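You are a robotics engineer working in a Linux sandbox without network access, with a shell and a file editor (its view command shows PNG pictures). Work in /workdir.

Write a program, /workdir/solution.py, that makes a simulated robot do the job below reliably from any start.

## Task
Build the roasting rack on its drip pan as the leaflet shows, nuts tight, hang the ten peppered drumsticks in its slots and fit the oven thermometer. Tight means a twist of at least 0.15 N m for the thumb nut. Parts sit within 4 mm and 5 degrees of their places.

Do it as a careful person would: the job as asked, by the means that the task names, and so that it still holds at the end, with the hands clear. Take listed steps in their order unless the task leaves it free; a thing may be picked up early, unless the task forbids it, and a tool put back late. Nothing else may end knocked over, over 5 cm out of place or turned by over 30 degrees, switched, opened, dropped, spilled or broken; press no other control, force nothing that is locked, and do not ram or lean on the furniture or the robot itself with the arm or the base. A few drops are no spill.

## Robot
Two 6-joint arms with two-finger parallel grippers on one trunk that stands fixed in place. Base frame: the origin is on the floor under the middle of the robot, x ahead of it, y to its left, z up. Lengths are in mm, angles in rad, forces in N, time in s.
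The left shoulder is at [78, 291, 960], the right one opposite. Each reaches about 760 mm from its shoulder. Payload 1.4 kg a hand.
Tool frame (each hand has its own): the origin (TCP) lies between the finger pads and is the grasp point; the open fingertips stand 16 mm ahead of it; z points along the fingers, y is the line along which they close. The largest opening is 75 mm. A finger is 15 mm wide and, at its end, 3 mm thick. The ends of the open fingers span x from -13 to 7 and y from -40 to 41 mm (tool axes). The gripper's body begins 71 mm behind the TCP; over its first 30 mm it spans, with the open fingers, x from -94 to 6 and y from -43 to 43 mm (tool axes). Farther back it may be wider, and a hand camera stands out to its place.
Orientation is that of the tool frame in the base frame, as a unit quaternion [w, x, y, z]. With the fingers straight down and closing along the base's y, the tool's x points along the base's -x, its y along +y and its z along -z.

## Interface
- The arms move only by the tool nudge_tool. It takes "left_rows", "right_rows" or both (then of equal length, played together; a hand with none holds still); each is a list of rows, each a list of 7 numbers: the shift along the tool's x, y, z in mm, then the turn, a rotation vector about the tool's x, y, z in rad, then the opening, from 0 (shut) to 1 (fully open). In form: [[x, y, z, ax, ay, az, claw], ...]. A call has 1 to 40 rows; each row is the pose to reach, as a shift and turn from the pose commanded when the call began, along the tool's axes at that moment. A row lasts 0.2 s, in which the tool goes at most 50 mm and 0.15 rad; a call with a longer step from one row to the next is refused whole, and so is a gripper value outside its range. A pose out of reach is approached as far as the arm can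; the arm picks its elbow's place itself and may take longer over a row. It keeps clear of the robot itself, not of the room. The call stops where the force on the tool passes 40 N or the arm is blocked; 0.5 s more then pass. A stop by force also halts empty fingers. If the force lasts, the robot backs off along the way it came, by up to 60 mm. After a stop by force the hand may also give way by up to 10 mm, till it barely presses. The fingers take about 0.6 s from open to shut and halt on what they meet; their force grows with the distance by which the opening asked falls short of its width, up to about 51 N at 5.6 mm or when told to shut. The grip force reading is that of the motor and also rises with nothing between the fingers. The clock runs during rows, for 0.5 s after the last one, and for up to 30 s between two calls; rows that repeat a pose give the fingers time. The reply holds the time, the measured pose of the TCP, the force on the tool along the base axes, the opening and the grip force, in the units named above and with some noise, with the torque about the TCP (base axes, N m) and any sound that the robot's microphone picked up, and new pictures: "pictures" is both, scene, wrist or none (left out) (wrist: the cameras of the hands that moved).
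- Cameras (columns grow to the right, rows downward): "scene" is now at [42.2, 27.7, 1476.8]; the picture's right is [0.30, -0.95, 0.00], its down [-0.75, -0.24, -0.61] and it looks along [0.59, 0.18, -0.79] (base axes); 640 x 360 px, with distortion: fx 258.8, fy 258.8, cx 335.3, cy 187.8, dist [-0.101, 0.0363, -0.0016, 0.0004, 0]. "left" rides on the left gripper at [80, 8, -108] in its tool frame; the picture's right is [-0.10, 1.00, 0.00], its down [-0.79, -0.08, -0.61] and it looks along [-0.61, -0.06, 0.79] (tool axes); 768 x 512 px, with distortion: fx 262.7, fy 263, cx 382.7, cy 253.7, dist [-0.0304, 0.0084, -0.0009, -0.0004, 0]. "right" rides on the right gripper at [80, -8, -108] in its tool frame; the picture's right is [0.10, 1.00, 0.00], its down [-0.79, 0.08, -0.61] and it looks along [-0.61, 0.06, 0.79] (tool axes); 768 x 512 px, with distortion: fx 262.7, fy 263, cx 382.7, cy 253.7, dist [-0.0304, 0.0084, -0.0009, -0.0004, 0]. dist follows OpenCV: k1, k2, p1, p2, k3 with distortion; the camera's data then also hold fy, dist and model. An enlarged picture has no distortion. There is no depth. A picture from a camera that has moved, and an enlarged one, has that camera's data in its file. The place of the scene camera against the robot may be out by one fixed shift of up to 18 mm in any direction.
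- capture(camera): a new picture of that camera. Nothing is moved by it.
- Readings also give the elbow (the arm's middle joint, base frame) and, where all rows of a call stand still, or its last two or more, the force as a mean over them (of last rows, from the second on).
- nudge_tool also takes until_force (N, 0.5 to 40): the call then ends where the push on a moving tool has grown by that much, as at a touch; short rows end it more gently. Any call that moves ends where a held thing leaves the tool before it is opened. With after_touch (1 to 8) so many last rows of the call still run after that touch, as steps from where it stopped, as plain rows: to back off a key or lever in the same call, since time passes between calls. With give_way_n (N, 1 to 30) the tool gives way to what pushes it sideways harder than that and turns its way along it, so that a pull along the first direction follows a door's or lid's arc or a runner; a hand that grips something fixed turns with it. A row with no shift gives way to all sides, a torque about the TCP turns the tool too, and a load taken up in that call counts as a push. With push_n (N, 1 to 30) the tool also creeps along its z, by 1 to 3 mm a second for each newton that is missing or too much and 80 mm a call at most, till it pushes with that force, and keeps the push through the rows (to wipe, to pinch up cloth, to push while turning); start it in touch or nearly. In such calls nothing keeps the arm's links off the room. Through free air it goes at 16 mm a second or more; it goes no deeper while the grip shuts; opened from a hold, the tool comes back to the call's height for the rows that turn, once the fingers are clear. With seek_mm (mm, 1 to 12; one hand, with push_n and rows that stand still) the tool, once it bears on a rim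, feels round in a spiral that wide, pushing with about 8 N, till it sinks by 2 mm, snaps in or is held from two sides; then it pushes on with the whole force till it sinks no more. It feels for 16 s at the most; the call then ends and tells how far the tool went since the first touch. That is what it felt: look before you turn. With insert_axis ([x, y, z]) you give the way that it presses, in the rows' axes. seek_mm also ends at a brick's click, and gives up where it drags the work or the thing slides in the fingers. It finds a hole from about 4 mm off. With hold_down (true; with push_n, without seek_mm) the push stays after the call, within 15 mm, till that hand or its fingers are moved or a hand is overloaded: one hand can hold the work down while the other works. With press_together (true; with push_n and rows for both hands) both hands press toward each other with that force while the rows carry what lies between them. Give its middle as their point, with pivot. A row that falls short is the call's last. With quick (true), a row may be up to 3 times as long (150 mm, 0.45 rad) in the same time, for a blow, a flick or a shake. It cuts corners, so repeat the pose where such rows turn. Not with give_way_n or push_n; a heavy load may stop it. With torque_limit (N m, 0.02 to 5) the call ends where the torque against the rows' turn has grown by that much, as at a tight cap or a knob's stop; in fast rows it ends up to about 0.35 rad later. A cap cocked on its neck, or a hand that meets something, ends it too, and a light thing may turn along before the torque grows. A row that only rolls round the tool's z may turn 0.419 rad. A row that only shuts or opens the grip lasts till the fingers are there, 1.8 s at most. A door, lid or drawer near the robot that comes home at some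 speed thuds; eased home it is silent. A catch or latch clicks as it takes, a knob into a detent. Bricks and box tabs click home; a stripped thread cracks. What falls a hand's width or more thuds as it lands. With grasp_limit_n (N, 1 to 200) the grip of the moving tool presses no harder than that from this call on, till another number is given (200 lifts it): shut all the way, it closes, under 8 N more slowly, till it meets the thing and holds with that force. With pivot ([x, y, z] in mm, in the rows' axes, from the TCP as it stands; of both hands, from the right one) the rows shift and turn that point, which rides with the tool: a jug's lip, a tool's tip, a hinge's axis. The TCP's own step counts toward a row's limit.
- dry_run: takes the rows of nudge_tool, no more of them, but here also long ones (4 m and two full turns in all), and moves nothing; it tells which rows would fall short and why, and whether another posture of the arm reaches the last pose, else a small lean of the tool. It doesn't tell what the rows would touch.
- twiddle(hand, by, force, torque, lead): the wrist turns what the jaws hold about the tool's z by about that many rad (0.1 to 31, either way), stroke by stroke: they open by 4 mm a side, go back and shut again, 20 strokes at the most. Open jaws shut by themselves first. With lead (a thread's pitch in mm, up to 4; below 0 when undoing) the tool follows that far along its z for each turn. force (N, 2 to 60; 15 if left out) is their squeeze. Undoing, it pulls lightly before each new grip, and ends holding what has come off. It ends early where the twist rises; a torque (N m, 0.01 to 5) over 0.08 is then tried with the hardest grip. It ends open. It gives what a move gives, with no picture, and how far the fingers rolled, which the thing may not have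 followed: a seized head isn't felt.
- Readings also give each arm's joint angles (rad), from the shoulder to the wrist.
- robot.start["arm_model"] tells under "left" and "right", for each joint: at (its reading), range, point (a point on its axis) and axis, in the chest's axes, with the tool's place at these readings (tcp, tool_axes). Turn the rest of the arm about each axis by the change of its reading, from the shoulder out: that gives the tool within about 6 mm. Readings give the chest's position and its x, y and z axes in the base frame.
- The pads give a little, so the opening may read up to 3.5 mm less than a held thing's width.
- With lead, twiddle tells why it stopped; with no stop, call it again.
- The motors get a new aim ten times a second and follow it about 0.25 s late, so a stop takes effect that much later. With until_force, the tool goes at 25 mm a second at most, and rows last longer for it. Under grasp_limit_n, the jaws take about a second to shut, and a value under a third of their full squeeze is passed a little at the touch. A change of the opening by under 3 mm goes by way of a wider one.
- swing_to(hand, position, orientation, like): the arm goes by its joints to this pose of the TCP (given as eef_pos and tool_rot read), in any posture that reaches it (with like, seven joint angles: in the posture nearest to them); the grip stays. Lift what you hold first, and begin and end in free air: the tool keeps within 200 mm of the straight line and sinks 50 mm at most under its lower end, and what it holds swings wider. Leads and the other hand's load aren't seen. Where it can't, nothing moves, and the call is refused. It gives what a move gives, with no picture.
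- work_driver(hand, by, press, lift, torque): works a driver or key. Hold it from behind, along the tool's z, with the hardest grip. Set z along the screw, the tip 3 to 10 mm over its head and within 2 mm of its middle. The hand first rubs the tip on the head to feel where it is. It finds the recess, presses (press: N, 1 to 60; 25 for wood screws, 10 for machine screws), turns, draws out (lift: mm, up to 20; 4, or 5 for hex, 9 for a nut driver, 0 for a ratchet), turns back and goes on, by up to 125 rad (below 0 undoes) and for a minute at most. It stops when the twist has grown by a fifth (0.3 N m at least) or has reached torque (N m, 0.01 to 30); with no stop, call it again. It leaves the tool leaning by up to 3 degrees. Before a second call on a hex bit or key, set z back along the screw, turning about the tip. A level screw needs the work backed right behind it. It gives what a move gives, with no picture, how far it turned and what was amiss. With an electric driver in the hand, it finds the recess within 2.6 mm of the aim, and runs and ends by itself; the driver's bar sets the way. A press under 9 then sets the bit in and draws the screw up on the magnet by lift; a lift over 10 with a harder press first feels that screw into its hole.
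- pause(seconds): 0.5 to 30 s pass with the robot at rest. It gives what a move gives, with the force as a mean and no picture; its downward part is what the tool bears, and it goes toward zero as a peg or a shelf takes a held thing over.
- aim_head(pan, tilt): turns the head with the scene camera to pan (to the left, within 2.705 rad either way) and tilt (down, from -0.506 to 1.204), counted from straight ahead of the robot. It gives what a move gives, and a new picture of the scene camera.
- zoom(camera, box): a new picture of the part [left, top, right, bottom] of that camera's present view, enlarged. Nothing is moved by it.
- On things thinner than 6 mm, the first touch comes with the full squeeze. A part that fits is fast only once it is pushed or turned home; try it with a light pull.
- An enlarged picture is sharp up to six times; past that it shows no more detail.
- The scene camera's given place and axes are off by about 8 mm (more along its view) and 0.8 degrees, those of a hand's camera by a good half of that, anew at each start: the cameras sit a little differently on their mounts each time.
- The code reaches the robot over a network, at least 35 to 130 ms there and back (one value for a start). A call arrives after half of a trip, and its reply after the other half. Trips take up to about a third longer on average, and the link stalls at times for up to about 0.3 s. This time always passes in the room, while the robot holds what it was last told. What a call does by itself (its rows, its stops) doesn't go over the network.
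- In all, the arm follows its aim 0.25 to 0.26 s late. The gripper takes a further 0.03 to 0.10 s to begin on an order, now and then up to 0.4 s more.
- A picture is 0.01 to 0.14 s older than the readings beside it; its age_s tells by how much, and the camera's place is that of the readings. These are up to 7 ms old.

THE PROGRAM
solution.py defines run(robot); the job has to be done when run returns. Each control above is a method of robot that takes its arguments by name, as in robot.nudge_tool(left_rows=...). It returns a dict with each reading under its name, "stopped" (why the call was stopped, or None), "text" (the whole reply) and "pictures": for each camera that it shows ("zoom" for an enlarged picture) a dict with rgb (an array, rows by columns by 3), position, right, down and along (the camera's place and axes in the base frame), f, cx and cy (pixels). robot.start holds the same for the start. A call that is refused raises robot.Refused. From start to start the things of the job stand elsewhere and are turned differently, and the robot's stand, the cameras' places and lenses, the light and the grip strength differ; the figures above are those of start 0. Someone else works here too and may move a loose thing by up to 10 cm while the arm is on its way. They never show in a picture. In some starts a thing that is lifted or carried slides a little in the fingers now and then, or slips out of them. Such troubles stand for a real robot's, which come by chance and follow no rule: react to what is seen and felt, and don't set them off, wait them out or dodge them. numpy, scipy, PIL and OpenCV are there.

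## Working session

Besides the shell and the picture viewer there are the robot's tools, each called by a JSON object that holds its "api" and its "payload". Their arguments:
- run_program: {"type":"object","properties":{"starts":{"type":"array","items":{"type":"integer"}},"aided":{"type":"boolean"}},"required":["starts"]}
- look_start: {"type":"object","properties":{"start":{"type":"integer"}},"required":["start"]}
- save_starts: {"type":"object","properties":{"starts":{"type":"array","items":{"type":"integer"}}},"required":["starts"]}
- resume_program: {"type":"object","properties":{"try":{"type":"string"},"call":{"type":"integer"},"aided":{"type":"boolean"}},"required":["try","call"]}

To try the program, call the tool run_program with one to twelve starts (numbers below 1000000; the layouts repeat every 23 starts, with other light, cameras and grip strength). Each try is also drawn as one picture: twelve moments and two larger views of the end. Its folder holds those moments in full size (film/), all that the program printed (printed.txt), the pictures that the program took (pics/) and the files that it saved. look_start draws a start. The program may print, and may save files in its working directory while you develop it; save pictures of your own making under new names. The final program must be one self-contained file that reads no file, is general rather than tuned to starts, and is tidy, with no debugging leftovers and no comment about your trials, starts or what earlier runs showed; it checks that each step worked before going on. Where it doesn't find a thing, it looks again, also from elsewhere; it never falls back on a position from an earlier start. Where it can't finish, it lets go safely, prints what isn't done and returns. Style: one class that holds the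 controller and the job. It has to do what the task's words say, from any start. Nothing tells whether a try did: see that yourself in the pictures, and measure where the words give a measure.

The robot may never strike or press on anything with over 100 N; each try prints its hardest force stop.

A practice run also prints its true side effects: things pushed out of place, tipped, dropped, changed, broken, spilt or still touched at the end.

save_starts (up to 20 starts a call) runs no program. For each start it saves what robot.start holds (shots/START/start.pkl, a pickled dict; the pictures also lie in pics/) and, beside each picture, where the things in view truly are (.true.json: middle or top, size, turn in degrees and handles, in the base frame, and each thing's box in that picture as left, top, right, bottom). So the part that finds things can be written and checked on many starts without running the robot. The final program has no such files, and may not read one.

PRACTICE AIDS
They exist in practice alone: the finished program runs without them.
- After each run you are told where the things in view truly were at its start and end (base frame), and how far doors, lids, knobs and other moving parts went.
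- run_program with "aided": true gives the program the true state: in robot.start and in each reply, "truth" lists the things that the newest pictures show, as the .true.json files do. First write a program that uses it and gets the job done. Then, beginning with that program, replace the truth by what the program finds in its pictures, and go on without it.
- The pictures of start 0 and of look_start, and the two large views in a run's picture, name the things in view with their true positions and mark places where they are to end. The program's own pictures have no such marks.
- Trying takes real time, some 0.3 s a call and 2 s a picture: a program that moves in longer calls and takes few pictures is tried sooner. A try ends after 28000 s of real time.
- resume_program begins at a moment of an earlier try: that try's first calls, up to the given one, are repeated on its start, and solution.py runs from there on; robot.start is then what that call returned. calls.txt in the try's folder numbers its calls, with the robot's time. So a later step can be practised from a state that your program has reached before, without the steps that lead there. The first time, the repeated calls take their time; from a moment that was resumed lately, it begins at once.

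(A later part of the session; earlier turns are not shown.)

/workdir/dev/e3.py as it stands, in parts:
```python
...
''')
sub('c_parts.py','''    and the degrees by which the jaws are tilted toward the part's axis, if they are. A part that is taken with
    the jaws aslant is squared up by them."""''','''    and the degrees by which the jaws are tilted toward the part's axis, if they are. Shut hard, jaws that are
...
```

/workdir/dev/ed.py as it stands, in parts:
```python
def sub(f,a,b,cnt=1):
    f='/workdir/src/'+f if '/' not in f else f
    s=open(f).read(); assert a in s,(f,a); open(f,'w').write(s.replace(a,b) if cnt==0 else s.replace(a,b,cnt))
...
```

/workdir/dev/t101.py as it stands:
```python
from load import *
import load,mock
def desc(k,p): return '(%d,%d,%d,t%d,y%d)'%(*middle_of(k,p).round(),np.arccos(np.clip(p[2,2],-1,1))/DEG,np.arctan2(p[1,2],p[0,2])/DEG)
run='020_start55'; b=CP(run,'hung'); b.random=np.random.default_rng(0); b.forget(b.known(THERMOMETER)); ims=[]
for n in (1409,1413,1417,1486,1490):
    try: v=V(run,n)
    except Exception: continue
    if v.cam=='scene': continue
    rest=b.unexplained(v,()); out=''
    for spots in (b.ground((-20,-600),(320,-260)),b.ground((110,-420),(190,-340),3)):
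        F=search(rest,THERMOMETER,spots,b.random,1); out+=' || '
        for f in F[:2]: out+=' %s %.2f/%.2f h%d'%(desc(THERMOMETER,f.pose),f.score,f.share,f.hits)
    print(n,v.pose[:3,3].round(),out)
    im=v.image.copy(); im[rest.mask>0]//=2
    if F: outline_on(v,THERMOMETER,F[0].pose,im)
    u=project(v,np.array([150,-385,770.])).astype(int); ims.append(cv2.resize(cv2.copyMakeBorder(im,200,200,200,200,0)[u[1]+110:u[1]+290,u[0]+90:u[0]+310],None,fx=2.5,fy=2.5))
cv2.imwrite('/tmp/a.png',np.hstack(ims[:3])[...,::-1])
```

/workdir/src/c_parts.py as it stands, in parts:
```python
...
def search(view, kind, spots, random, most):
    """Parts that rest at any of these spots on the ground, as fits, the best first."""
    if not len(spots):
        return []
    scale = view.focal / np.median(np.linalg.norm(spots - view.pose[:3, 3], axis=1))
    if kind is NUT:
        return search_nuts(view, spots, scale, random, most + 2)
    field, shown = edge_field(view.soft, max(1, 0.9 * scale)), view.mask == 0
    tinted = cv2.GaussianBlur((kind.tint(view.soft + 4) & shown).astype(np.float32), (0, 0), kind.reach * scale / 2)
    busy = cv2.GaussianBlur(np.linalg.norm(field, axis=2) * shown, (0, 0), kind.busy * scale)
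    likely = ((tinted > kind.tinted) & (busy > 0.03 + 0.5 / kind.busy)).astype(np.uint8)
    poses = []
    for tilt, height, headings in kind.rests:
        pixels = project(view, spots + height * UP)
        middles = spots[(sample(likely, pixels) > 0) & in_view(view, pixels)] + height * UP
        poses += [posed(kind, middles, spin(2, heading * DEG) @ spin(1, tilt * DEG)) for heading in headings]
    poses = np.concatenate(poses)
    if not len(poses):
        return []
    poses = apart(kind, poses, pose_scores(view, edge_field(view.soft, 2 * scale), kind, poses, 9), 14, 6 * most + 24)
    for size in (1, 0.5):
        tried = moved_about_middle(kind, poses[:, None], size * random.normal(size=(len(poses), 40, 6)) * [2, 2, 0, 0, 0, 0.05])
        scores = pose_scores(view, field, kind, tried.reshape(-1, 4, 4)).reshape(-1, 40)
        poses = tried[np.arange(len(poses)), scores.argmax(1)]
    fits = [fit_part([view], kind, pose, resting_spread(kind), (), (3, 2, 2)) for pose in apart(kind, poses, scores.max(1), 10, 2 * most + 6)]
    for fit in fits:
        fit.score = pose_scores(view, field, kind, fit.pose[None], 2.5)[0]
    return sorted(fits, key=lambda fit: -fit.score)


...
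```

View /tmp/a.png

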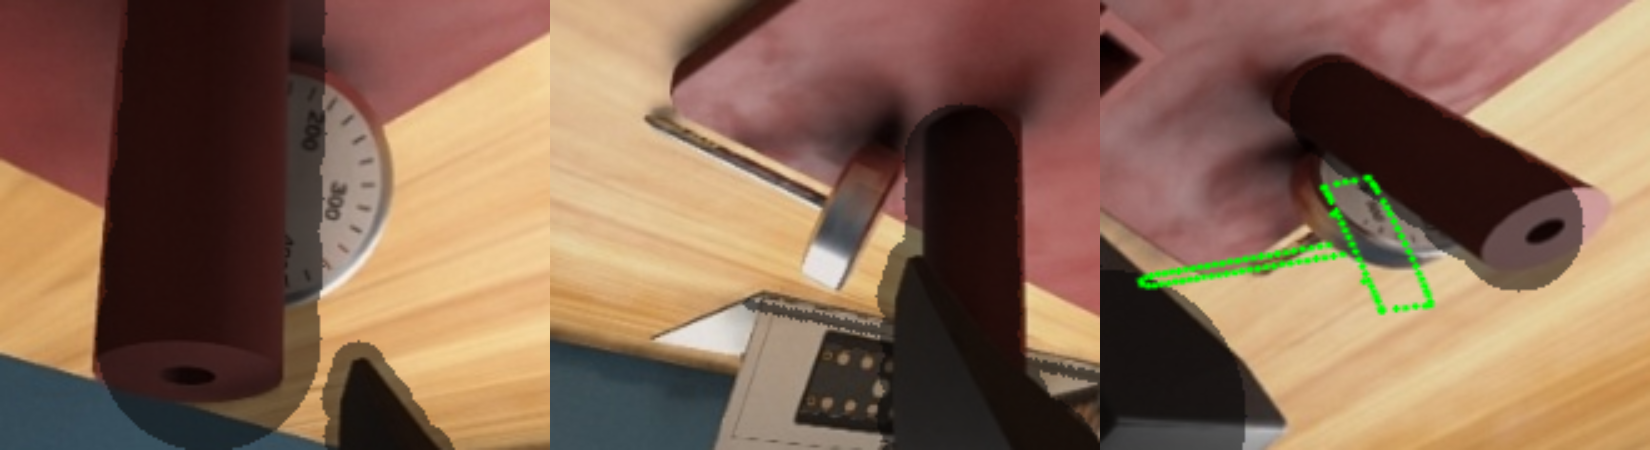

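```bash
cd /workdir/dev; python - <<'E'
from ed import *
sub('c_parts.py','''    likely = ((tinted > kind.tinted) & (busy > 0.03 + 0.5 / kind.busy)).astype(np.uint8)''','''    likely = ((tinted > kind.tinted) & (busy > 0.03 + 0.5 / kind.busy) | (len(spots) < 600)).astype(np.uint8)''')
E
sed -i 's/b.ground((110,-420),(190,-340),3)/b.ground((110,-430),(200,-340),4)/' t101.py; time OMP_NUM_THREADS=1 timeout 560 python t101.py | cut -c1-250
```

```text
1409 [  56. -299.  845.]  ||  (196,-577,753,t160,y91) 0.31/0.38 h49 (-16,-547,753,t160,y92) 0.29/0.32 h31 ||  (108,-400,772,t90,y31) 0.27/0.39 h51 (139,-358,772,t72,y-109) 0.20/0.38 h36
1413 [  22. -524.  847.]  ||  (313,-300,761,t88,y-136) 0.38/0.58 h44 (320,-314,762,t89,y10) 0.31/0.49 h56 ||  (131,-396,773,t69,y130) 0.51/0.57 h60 (132,-377,774,t66,y131) 0.47/0.83 h67
1417 [-111. -390.  932.]  ||  (27,-573,763,t74,y18) 0.26/0.32 h35 (15,-574,768,t64,y18) 0.25/0.26 h33 ||  (126,-342,772,t89,y-79) 0.39/0.53 h58 (135,-379,773,t67,y124) 0.32/0.62 h54
1490 [  59. -294.  847.]  ||  (-16,-549,753,t159,y89) 0.28/0.33 h32 (198,-580,753,t160,y90) 0.27/0.34 h40 ||  (134,-357,774,t69,y-112) 0.21/0.46 h36 (203,-422,763,t91,y-57) 0.18/0.41 h33
real	0m6.603s
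user	0m6.470s
sys	0m0.125s
```

View /tmp/a.png

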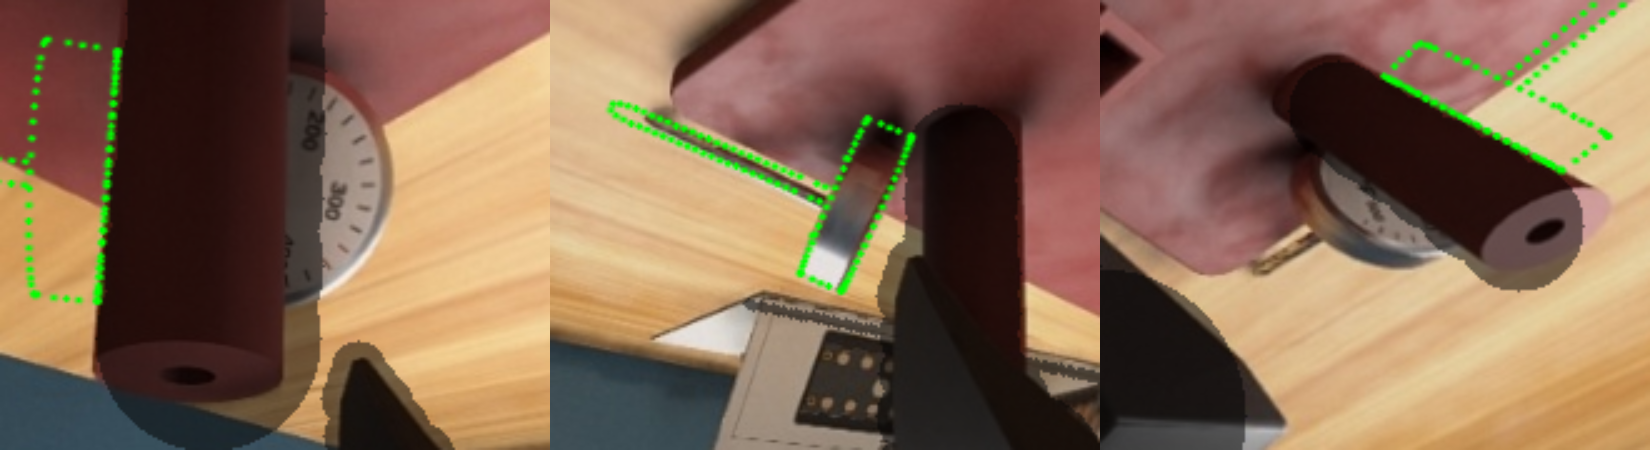

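```bash
cd /workdir/src; wc -l *.py; cat f_find.py
```

```text
   285 a_geo.py
   196 b_vis.py
   450 c_parts.py
   291 d_arm.py
   246 e_look.py
   236 f_find.py
   441 g_handle.py
   157 h_job.py
     4 z_run.py
  2306 total
    # Finding the parts

    def known(self, kind, fitted=False):
        return [part for part in self.parts if part.kind is kind and part.fitted == fitted and part.pose is not None]

    def missing(self, kind):
        return kind.count - sum(part.kind is kind for part in self.parts)

    def occupant(self, kind, goal, fitted=True):
        """The part of this kind that stands at a goal, if any."""
        return next((part for part in self.known(kind, fitted)
                     if part.pose[2, 2] > 0.9 and np.linalg.norm(part.pose[:3, 3] - goal[:3, 3]) < 26), None)

    def forget(self, parts):
        self.parts = [part for part in self.parts if not any(part is other for other in parts)]

    def give_up(self, part):
        """Takes a part off the record, and keeps the head from finding it at that spot again for a while."""
        self.vain_spots.append((part.kind.name, middle_of(part.kind, part.pose)))
        self.forget([part])

    def ground(self, low, high, step=4.0):
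        """Spots on whatever a part can lie on, between two corners."""
        x, y = grid(*(np.arange(low[k], high[k], step) for k in (0, 1)))
        on_pan, on_mat = np.c_[x, y], placed(inverse(self.mat), np.c_[x, y, 0 * x])[:, :2]
        under = [(np.abs(on_pan) < PAN_HALF).all(1), (np.abs(on_mat) < MAT_HALF).all(1), ((on_mat > TABLE[0]) & (on_mat < TABLE[1])).all(1)]
        spots = np.c_[x, y, np.select(under, [PAN_FLOOR, MAT_TOP, TABLE_TOP])]
        on_plate = spots[(np.abs(on_pan) < PLATE_HALF).all(1)] * [1, 1, 0] + PLATE_TOP * UP
        spots = np.vstack([spots[np.any(under, 0)]] + [on_plate for _ in self.known(PLATE, fitted=True)])
        return spots[distances(spots + 20 * UP, self.obstacles["leaflet"]) > 0]

    def unexplained(self, view, but):
        """The view with the edges of the pan and the leaflet, and the parts on record but for these, masked out."""
        walls = np.vstack([rectangle_edges((0, 0, z), np.subtract(PAN_HALF, inward), 4, 10)
                           for z, inward in ((PAN_RIM, 1), (PAN_RIM - 8, 3), (PAN_FLOOR, 7), (MAT_TOP, 2))]
                          + [edges_at(self.mat @ self.leaflet, line_edges((0, -215, 0), (0, 215, 0), 100))])
        balls = np.vstack([np.c_[walls[:, :3], np.full(len(walls), 4.5)], np.c_[CORNERS, np.full((4, 2), (770, 18))]])
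        balls = balls[in_sight(view.pose[:3, 3], balls[:, :3], self.plate_boxes())]
        for part in self.parts:
            if part.pose is not None and not any(part is other for other in but) and not (part.kind is PLATE and part.fitted):
                balls = np.vstack([balls, part_balls(part.kind, part.pose) + [0, 0, 0, 3 + 12 * (part.kind is PLATE)]])
        return Record(**{**vars(view), "mask": cover(view.mask.copy(), view, balls[:, :3], balls[:, 3])})

    def plate_boxes(self):
        return [each for plate in self.known(PLATE, fitted=True) for each in part_boxes(PLATE, plate.pose)]

    def sighted(self, view, kind, spots, most, but=()):
        """Poses of parts in a view that are neither on record, but for these, nor in each other's way."""
        others, found = self.boxes(skip=FIXTURES + tuple(but)), []
        spots = spots[in_sight(view.pose[:3, 3], spots + 12 * UP, self.plate_boxes())]

        def candidates():
            if kind is LEG:
                yield from (standing_leg(view, holder, 0.18) for holder in self.mat @ HOLDERS)
                yield from (standing_leg(view, socket, 0.02) for socket in SOCKETS)
            rest = self.unexplained(view, but)
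            for fit in search(rest, kind, spots, self.random, most):
                if fit.score > 0.33 and fit.share > 0.55:
                    yield lying_leg(rest, fit.pose) if kind is LEG else fit.pose

        for pose in candidates():
            balls = None if pose is None else part_balls(kind, pose)
            if pose is not None and (distances(balls[:, :3], others) > 0.4 * balls[:, 3]).all():
                found, others = found + [pose], others + part_boxes(kind, pose)
                if len(found) == most:
                    break
        return found

    def take_stock(self, view, kind, spots):
        """Puts the missing parts of a kind that a view shows on record."""
        if self.missing(kind):
            self.parts += [part_at(kind, pose) for pose in self.sighted(view, kind, spots, self.missing(kind))]

    def overview(self, kinds):
        """Looks over the table with the head, for the missing parts of these kinds."""
        self.park()
        corners = placed(self.mat, corners_of((*np.subtract(TABLE[0], 25), TABLE_TOP), (*TABLE[1], TABLE_TOP + 40)))
        view = self.panorama(corners)
        for kind in kinds:
            spots = self.ground(corners.min(0), corners.max(0))
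            for name, spot in self.vain_spots:
                spots = spots[(np.linalg.norm(spots[:, :2] - spot[:2], axis=1) > 20) | (name != kind.name)]
            self.take_stock(view, kind, spots)

    def aim_hand(self, point, aside=0.0):
        """Brings a hand's camera to where it sees a point from about this far aside; returns that hand, if any."""
        turned_by, lean, distance = grid(np.arange(-90, 91, 15) * DEG, np.arange(-20, 50, 15) * DEG, (200, 260, 320))
        options = []
        for hand in HANDS:
            way = point - self.shoulder(hand)[:3, 3]
            eyes = self.arms[hand].mount[:3, 3] + distance[:, None] * np.array([-0.35, 0, 0.94])
            tools = frame(point, pointing(np.arctan2(way[1], way[0]) + turned_by, lean)) @ frame(-eyes)
            costs = self.strain(hand, tools[:, None], self.boxes(), FULL_OPENING, least=7.9)
            costs += 2 * np.abs(turned_by - aside) + np.abs(lean) + distance / 200 + np.linalg.norm(way) / 300
            options.append((costs.min(), hand, tools[costs.argmin()]))
        cost, hand, tool = min(options, key=lambda option: option[0])
        if cost == np.inf:
            return None
        self.park(but=hand)
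        self.arms[hand].opening = FULL_OPENING
        self.travel(hand, tool)
        return hand

    def find(self, kinds):
        """Looks for the missing parts of these kinds: with the head, then with the hands from all sides, till one of the first is found."""
        if any(self.missing(kind) for kind in kinds):
            self.overview(kinds)
        spots = [spot for name, spot in self.vain_spots if name == kinds[0].name][-3:]
        for spot in spots + [np.array([x, y, MAT_TOP]) for y in (-430, -200, 0, 200, 430) for x in (150, -90)]:
            for aside in (-0.8, 0.8):
                hand = not self.known(kinds[0]) and self.aim_hand(spot, aside)
                if hand:
                    view = self.look(hand)
                    for kind in kinds:
                        self.take_stock(view, kind, self.ground(spot - 170, spot + 170))
        if not self.known(kinds[0]):
            self.vain_spots = []

    def close_look(self, hand, part):
        """Finds a part again from the hand above it; False if it is not near its place on record."""
        view = self.look(hand)
        kind, middle, around = part.kind, middle_of(part.kind, part.pose), self.boxes(skip=UNSEEN + (part,))
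        if kind is DRUMSTICK and part.pose[2, 2] > 0.7:
            fit = self.sight_fitted(part, hand, view)
            part.pose = fit.pose if fit.score > kind.plain else part.pose
            return True
        near = self.enlarged(hand, view, surroundings(kind, part.pose, 14))
        fits = [refit(near, kind, part.pose, resting_spread(kind), around, self.random)]
        if kind in (NUT, THERMOMETER):
            spots = self.ground(middle - 14, middle + 14, 2)
            fits += search(near, kind, spots[np.abs(spots[:, 2] - middle[2]) < 45], self.random, 1)
        scores = pose_scores(near, edge_field(near.soft, near.scale), kind, np.array([fit.pose for fit in fits]), 2.5)
        fit = fits[np.argmax(scores + [fit.share for fit in fits])]
        if kind is NUT or kind is THERMOMETER and fit.pose[2, 2] < -0.9:
            level = fit_part([near], kind, rested(kind, fit.pose), resting_spread(kind) * np.diag([1, 1, 4, 0.1, 0.1, 1]), around)
            fit = level if level.share > fit.share - 0.1 else fit
        # From very near, a drumstick's outline fits less well; that counts for little where it agrees with the record.
        agrees = kind is DRUMSTICK and np.linalg.norm(knuckle_of(fit.pose) - knuckle_of(part.pose)) < 8
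        if fit.share > (0.66 if kind is NUT else 0.38 if agrees else 0.55):
            part.pose = fit.pose
            return True
        for pose in self.sighted(view, kind, self.ground(middle - 130, middle + 130), 1, but=(part,)):
            part.pose = pose
            return False
        self.give_up(part)
        raise Trouble("a %s is no longer where it was" % kind.name)

    def sight_plate(self, hand, view):
        """Measures how the plate lies in a hand, from the head, which has not moved since the view. Gives the places of its holes."""
        self.check_grip(hand)
        pose = self.held(hand)
        near = self.enlarged("scene", view, placed(pose, corners_of((-170, -85, 0), (170, 85, 0))))
        fit = refit(near, PLATE, pose, np.diag([3, 3, 2.5, 0.02, 0.02, 0.03]) ** 2, (), self.random)
        if fit.share > 0.5:
            self.arms[hand].hold = inverse(self.tool(hand)) @ fit.pose
        return placed(self.held(hand), HOLES * np.sign(pose[0, 0]))

    def sight_mouth(self, hand, view, place):
        """The held part's place, by where the hand's camera, which has not moved since the view, sees what it slips into or over."""
        kind = self.arms[hand].part.kind
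        mouth = shifted(place, kind.depth * UP)
        edges = edges_at(mouth, kind.mouth(placed(inverse(mouth), [view.pose[:3, 3]])[0], 1.5))
        near = self.enlarged(hand, view, placed(mouth, corners_of((-22, -22, -22), (22, 22, 10))))
        shifts = np.array(grid(*[np.arange(-6, 6.1, 0.5)] * 2, [0])).T
        scores = edge_scores(near, edge_field(near.soft, near.scale), edges_at(frame(shifts), edges))
        fit = fit_edges([near], lambda shift, _: edges_at(frame(shift), edges), [2, 2, 1], (3, 2, 2),
                        shifts[np.argmax(scores - 0.002 * (shifts ** 2).sum(1))])
        if fit.share > 0.5:
            return shifted(place, fit.values)
        self.survey(RACK)
        return place

    def check_hold(self, hand):
        """Measures how the part lies between the fingers; returns the view."""
        self.check_grip(hand)
        arm = self.arms[hand]
        kind, view = arm.part.kind, self.look(hand)
        camera, near = ("scene", self.survey(RACK)) if kind is THERMOMETER and end_on(kind, arm.hold) else (hand, view)
        tool, fingers = self.tool(hand), finger_boxes(arm.width)
        hold = inverse(tool) @ self.held(hand)
        if kind is not DRUMSTICK:
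            near = self.enlarged(camera, near, surroundings(kind, tool @ hold, 22 if kind is LEG else 10))
        near = Record(**{**vars(near), "pose": inverse(tool) @ near.pose, "mask": None})
        # The part can slide along the pads, most of all downward, and turn about the point where they meet it.
        lever = middle_of(kind, hold) - [0, 0, 8]
        slopes = np.block([[np.eye(3), np.cross(np.eye(3), lever).T], [np.zeros((3, 3)), np.eye(3)]])
        spread = slopes @ np.diag([1.5, 0.7, 1.5, 0.012, 0.04, 0.02]) ** 2 @ slopes.T
        if kind is DRUMSTICK:
            arm.hold = fit_part([near], kind, swung(near, hold), spread, fingers).pose
            return view
        fit = refit(near, kind, hold, spread, fingers, self.random)
        for slip in range(-6, 40 if kind is LEG else 10, 3) if fit.share < 0.85 and kind is not THERMOMETER else ():
            slipped = fit_part([near], kind, shifted(hold, -slip * tool[2, :3] * [1, 0, 1]), spread, fingers)
            fit = slipped if slipped.share > fit.share + 0.06 else fit
        if fit.share > 0.45:
            arm.hold = fit.pose
        if kind is LEG:
            arm.hold = fit_part([near], kind, traced_to_foot(near, arm.hold), spread / 9, fingers, (2, 2)).pose
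        return view

    def sight_fitted(self, part, camera, view):
        """Fits a part that should be in its place, from a camera that has not moved since the view."""
        kind = part.kind
        near = self.enlarged(camera, view, surroundings(kind, part.pose, 12))
        return fit_in_place(near, kind, part.pose, self.boxes(skip=UNSEEN + (part,)), self.random)

    def rack_view(self):
        self.park()
        return self.survey(RACK)

    def confirm(self, part, goal):
        """Makes sure that a part is in its place; what the head's camera doubts, a hand's camera settles."""
        kind, tolerance = part.kind, part.kind.tolerance + part.allowance

        def miss(fit):
            offset = (fit.pose[:3, 3] - goal[:3, 3]) * [1, 1, kind is not NUT]
            return np.linalg.norm(offset) if fit.score > kind.plain else np.inf

        fit = self.sight_fitted(part, "scene", self.rack_view())
        hand = miss(fit) > tolerance and self.aim_hand(placed(part.pose, [kind.holds.heights[0] * UP])[0])
        if hand:
            fit = min(fit, self.sight_fitted(part, hand, self.look(hand)), key=miss)
        if miss(fit) == np.inf:
            self.forget([part])
            raise Trouble("a %s is not in its place" % kind.name)
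        if miss(fit) > tolerance:
            part.pose, part.fitted, part.allowance = fit.pose, False, part.allowance + 0.4
            raise Trouble("a %s sits %.1f mm off its place" % (kind.name, miss(fit)))
        return fit

    def reclaim(self, kind, goal):
        """Takes a missing part on record again if the head sees it in its place after all."""
        part = part_at(kind, goal, fitted=True)
        if self.sight_fitted(part, "scene", self.rack_view()).score > kind.plain:
            self.parts.append(part)
            self.confirm(part, goal)
```

```bash
cd /workdir/src; cat h_job.py | head -c 29000
```

```text
    # The job

    def get_ready(self):
        """Finds the kit and measures the errors of both arms."""
        self.parts, self.obstacles = [], {}
        for hand in HANDS:
            pose = self.tool(hand)
            pose[2, 3] = max(pose[2, 3], 1005)
            self.slide(hand, pose, step=30)
        self.park()
        self.find_site()
        self.place_room()
        self.overview((PLATE, DRUMSTICK, LEG, POST, THERMOMETER, NUT))
        self.obstacles["unexplored"] = [block((-210, -600, 700), (600, 600, 920))]
        for hand in HANDS:
            self.calibrate(hand)
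            self.park()
        del self.obstacles["unexplored"]
        self.place_room()

    def make_room(self):
        """Takes nuts that lie close to the pan, where the rack would bar the way to them, to a free place."""
        for _ in range(6):
            close = [nut for nut in self.known(NUT) if distances(nut.pose[None, :3, 3], self.obstacles["pan"])[0] < 38]
            move = close and self.move_aside(close[0], frame((0, 0, MAT_TOP)))
            if not move:
                break
            if self.pick_up(move):
                self.set_down(move.hand, move.end, move.place)
        self.forget(self.known(NUT))

    def push_in(self, kind, goal):
        """Fits a leg, a nut or the thermometer, which go into their places from above."""
        hand, tool = self.bring(kind, goal)
        self.mate(hand, goal, tool)
        self.confirm(self.let_go(hand, goal, fitted=True), goal)

    def fit_plate(self, goal):
        """Puts the plate over the four studs, with the head's camera watching it; where a stud stops it, it is tried elsewhere."""
        on_studs, misses = shifted(goal, STUD_LENGTH * UP), []
        hand, tool = self.bring(PLATE, goal)
        self.travel(hand, shifted(self.carrying(hand, on_studs, tool), 24 * UP))
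        view = self.face(RACK)
        self.sight_plate(hand, view)
        for _ in range(25):
            aim = nudged(on_studs, best_guess(self.random, goal[:3, 3] - view.pose[:3, 3], HOLES, misses))
            for _ in range(4):
                tool = self.carrying(hand, aim, tool)
                self.settle(hand, shifted(tool, 5 * UP), 0, tries=1)
                holes = self.sight_plate(hand, view)
                if np.linalg.norm((holes - placed(aim, HOLES) - 5 * UP) * [1, 1, 0.2], axis=1).max() < 0.75:
                    break
            misses.append((holes - placed(on_studs, HOLES))[:, :2])
            self.plumb(hand, tool, 5, -10)
            if self.sight_plate(hand, view)[:, 2].max() < on_studs[2, 3] - 5:
                self.plumb(hand, tool, -10, -STUD_LENGTH - 6, step=4)
                self.confirm(self.let_go(hand, goal, fitted=True), goal)
                self.forget(self.known(THERMOMETER))
                return
            self.plumb(hand, tool, -10, 14, step=5)
        raise Trouble("the plate does not go over the studs")

    def hang_drumstick(self, goal):
        """Gets a drumstick to hang straight, slides its shank into the slot from the side, and sets its knuckle down on the plate."""
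        hand, tool = self.bring(DRUMSTICK, goal)
        arm, outward = self.arms[hand], np.array([0, np.sign(goal[1, 3]), 0])
        if np.linalg.norm(self.held(hand)[:3, 3] - goal[:3, 3]) < 35:
            tool = self.carrying(hand, goal, self.tool(hand))
        else:
            tool = self.straightened(hand, goal, tool)
            self.glide(hand, shifted(tool, 62 * outward + 16 * UP))
            if (tool @ arm.hold)[2, 2] < np.cos(8 * DEG):
                for squeeze in (LOOSE_SQUEEZE, LOOSE_SQUEEZE, DRUMSTICK.squeeze):
                    self.set_jaws(hand, 0, squeeze)
            tool = self.straightened(hand, goal, tool)
            if (tool @ arm.hold)[2, 2] < np.cos(14 * DEG):
                raise Trouble("a drumstick hangs askew")
            self.slide(hand, shifted(tool, 38 * outward + 16 * UP), step=8)
        # Let go, a drumstick that hangs askew slides toward its thick end; any drumstick tends to slide outward.
        aim = shifted(tool, 20 * (tool @ arm.hold)[:3, 2] * [1, 1, 0] - 0.7 * outward)

        def miss():
            return np.linalg.norm(knuckle_of((self.tool(hand) - aim) @ arm.hold)[:2])

        for lift in (15, 19, 12, 17):
            self.slide(hand, shifted(tool, lift * UP), step=6)
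            self.look(hand)
            if miss() < 11:
                self.settle(hand, shifted(aim, 1.5 * UP), 1.0, [knuckle_of(arm.hold)], height=0.5)
                self.check_grip(hand)
                if miss() < 5:
                    return self.confirm(self.let_go(hand, frame(goal[:3, 3], spin(2, heading_of(tool))), fitted=True), goal)
                self.slide(hand, shifted(self.tool(hand), 15 * UP), step=6)
            self.slide(hand, shifted(tool, 38 * outward + 18 * UP), step=8)
        raise Trouble("a drumstick does not go into its slot")

    def done(self, kind, goal):
        part = self.occupant(kind, goal)
        return part is not None and (kind is not NUT or part.tight)

    def fit(self, kind, goal):
        """Does one step of the leaflet."""
        if self.occupant(kind, goal):
            self.confirm(self.occupant(kind, goal), goal)
        elif kind in (PLATE, DRUMSTICK, THERMOMETER) and self.missing(kind):
            self.reclaim(kind, goal)
        if not self.occupant(kind, goal):
            self.find((NUT, THERMOMETER) if kind is NUT else (kind,))
            if kind is PLATE:
                self.fit_plate(goal)
            elif kind is DRUMSTICK:
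                self.hang_drumstick(goal)
            else:
                self.push_in(kind, shifted(goal, THREAD_LENGTH * UP) if kind is NUT else goal)
        if kind is NUT:
            self.tighten(self.occupant(NUT, goal), goal)

    def inspect(self):
        """Looks over the finished rack; a part that is not in its place goes off the record of what is done."""
        for kind, goal in STEPS[len(CORNERS):]:
            self.confirm(self.occupant(kind, goal), goal)
        self.park()

    def insist(self, step, *arguments):
        """Does a step, and after a trouble clears the hands and does it again."""
        for arm in self.arms.values():
            arm.spurned = []
        for attempts_left in reversed(range(ATTEMPTS)):
            try:
                return step(*arguments)
            except self.troubles:
                self.recover()
                if not attempts_left:
                    raise

    def complete(self):
        for kind, goal in STEPS:
            if not self.done(kind, goal):
                self.insist(self.fit, kind, goal)

    def work(self):
        try:
            self.insist(self.get_ready)
            with suppress(*self.troubles):
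                self.insist(self.make_room)
            self.complete()
            for _ in range(ATTEMPTS):
                with suppress(*self.troubles):
                    self.inspect()
                    print("The rack is built, with its nuts tight, the drumsticks hung and the thermometer fitted.")
                    return
                self.complete()
            raise Trouble("the rack does not pass its last inspection")
        except self.troubles as trouble:
            left = [kind.name for kind, goal in STEPS if not self.done(kind, goal)]
            print("Stopped, since %s. Not done: %s." % (trouble, ", ".join("%d %s" % (left.count(name), name) for name in dict.fromkeys(left))))
```

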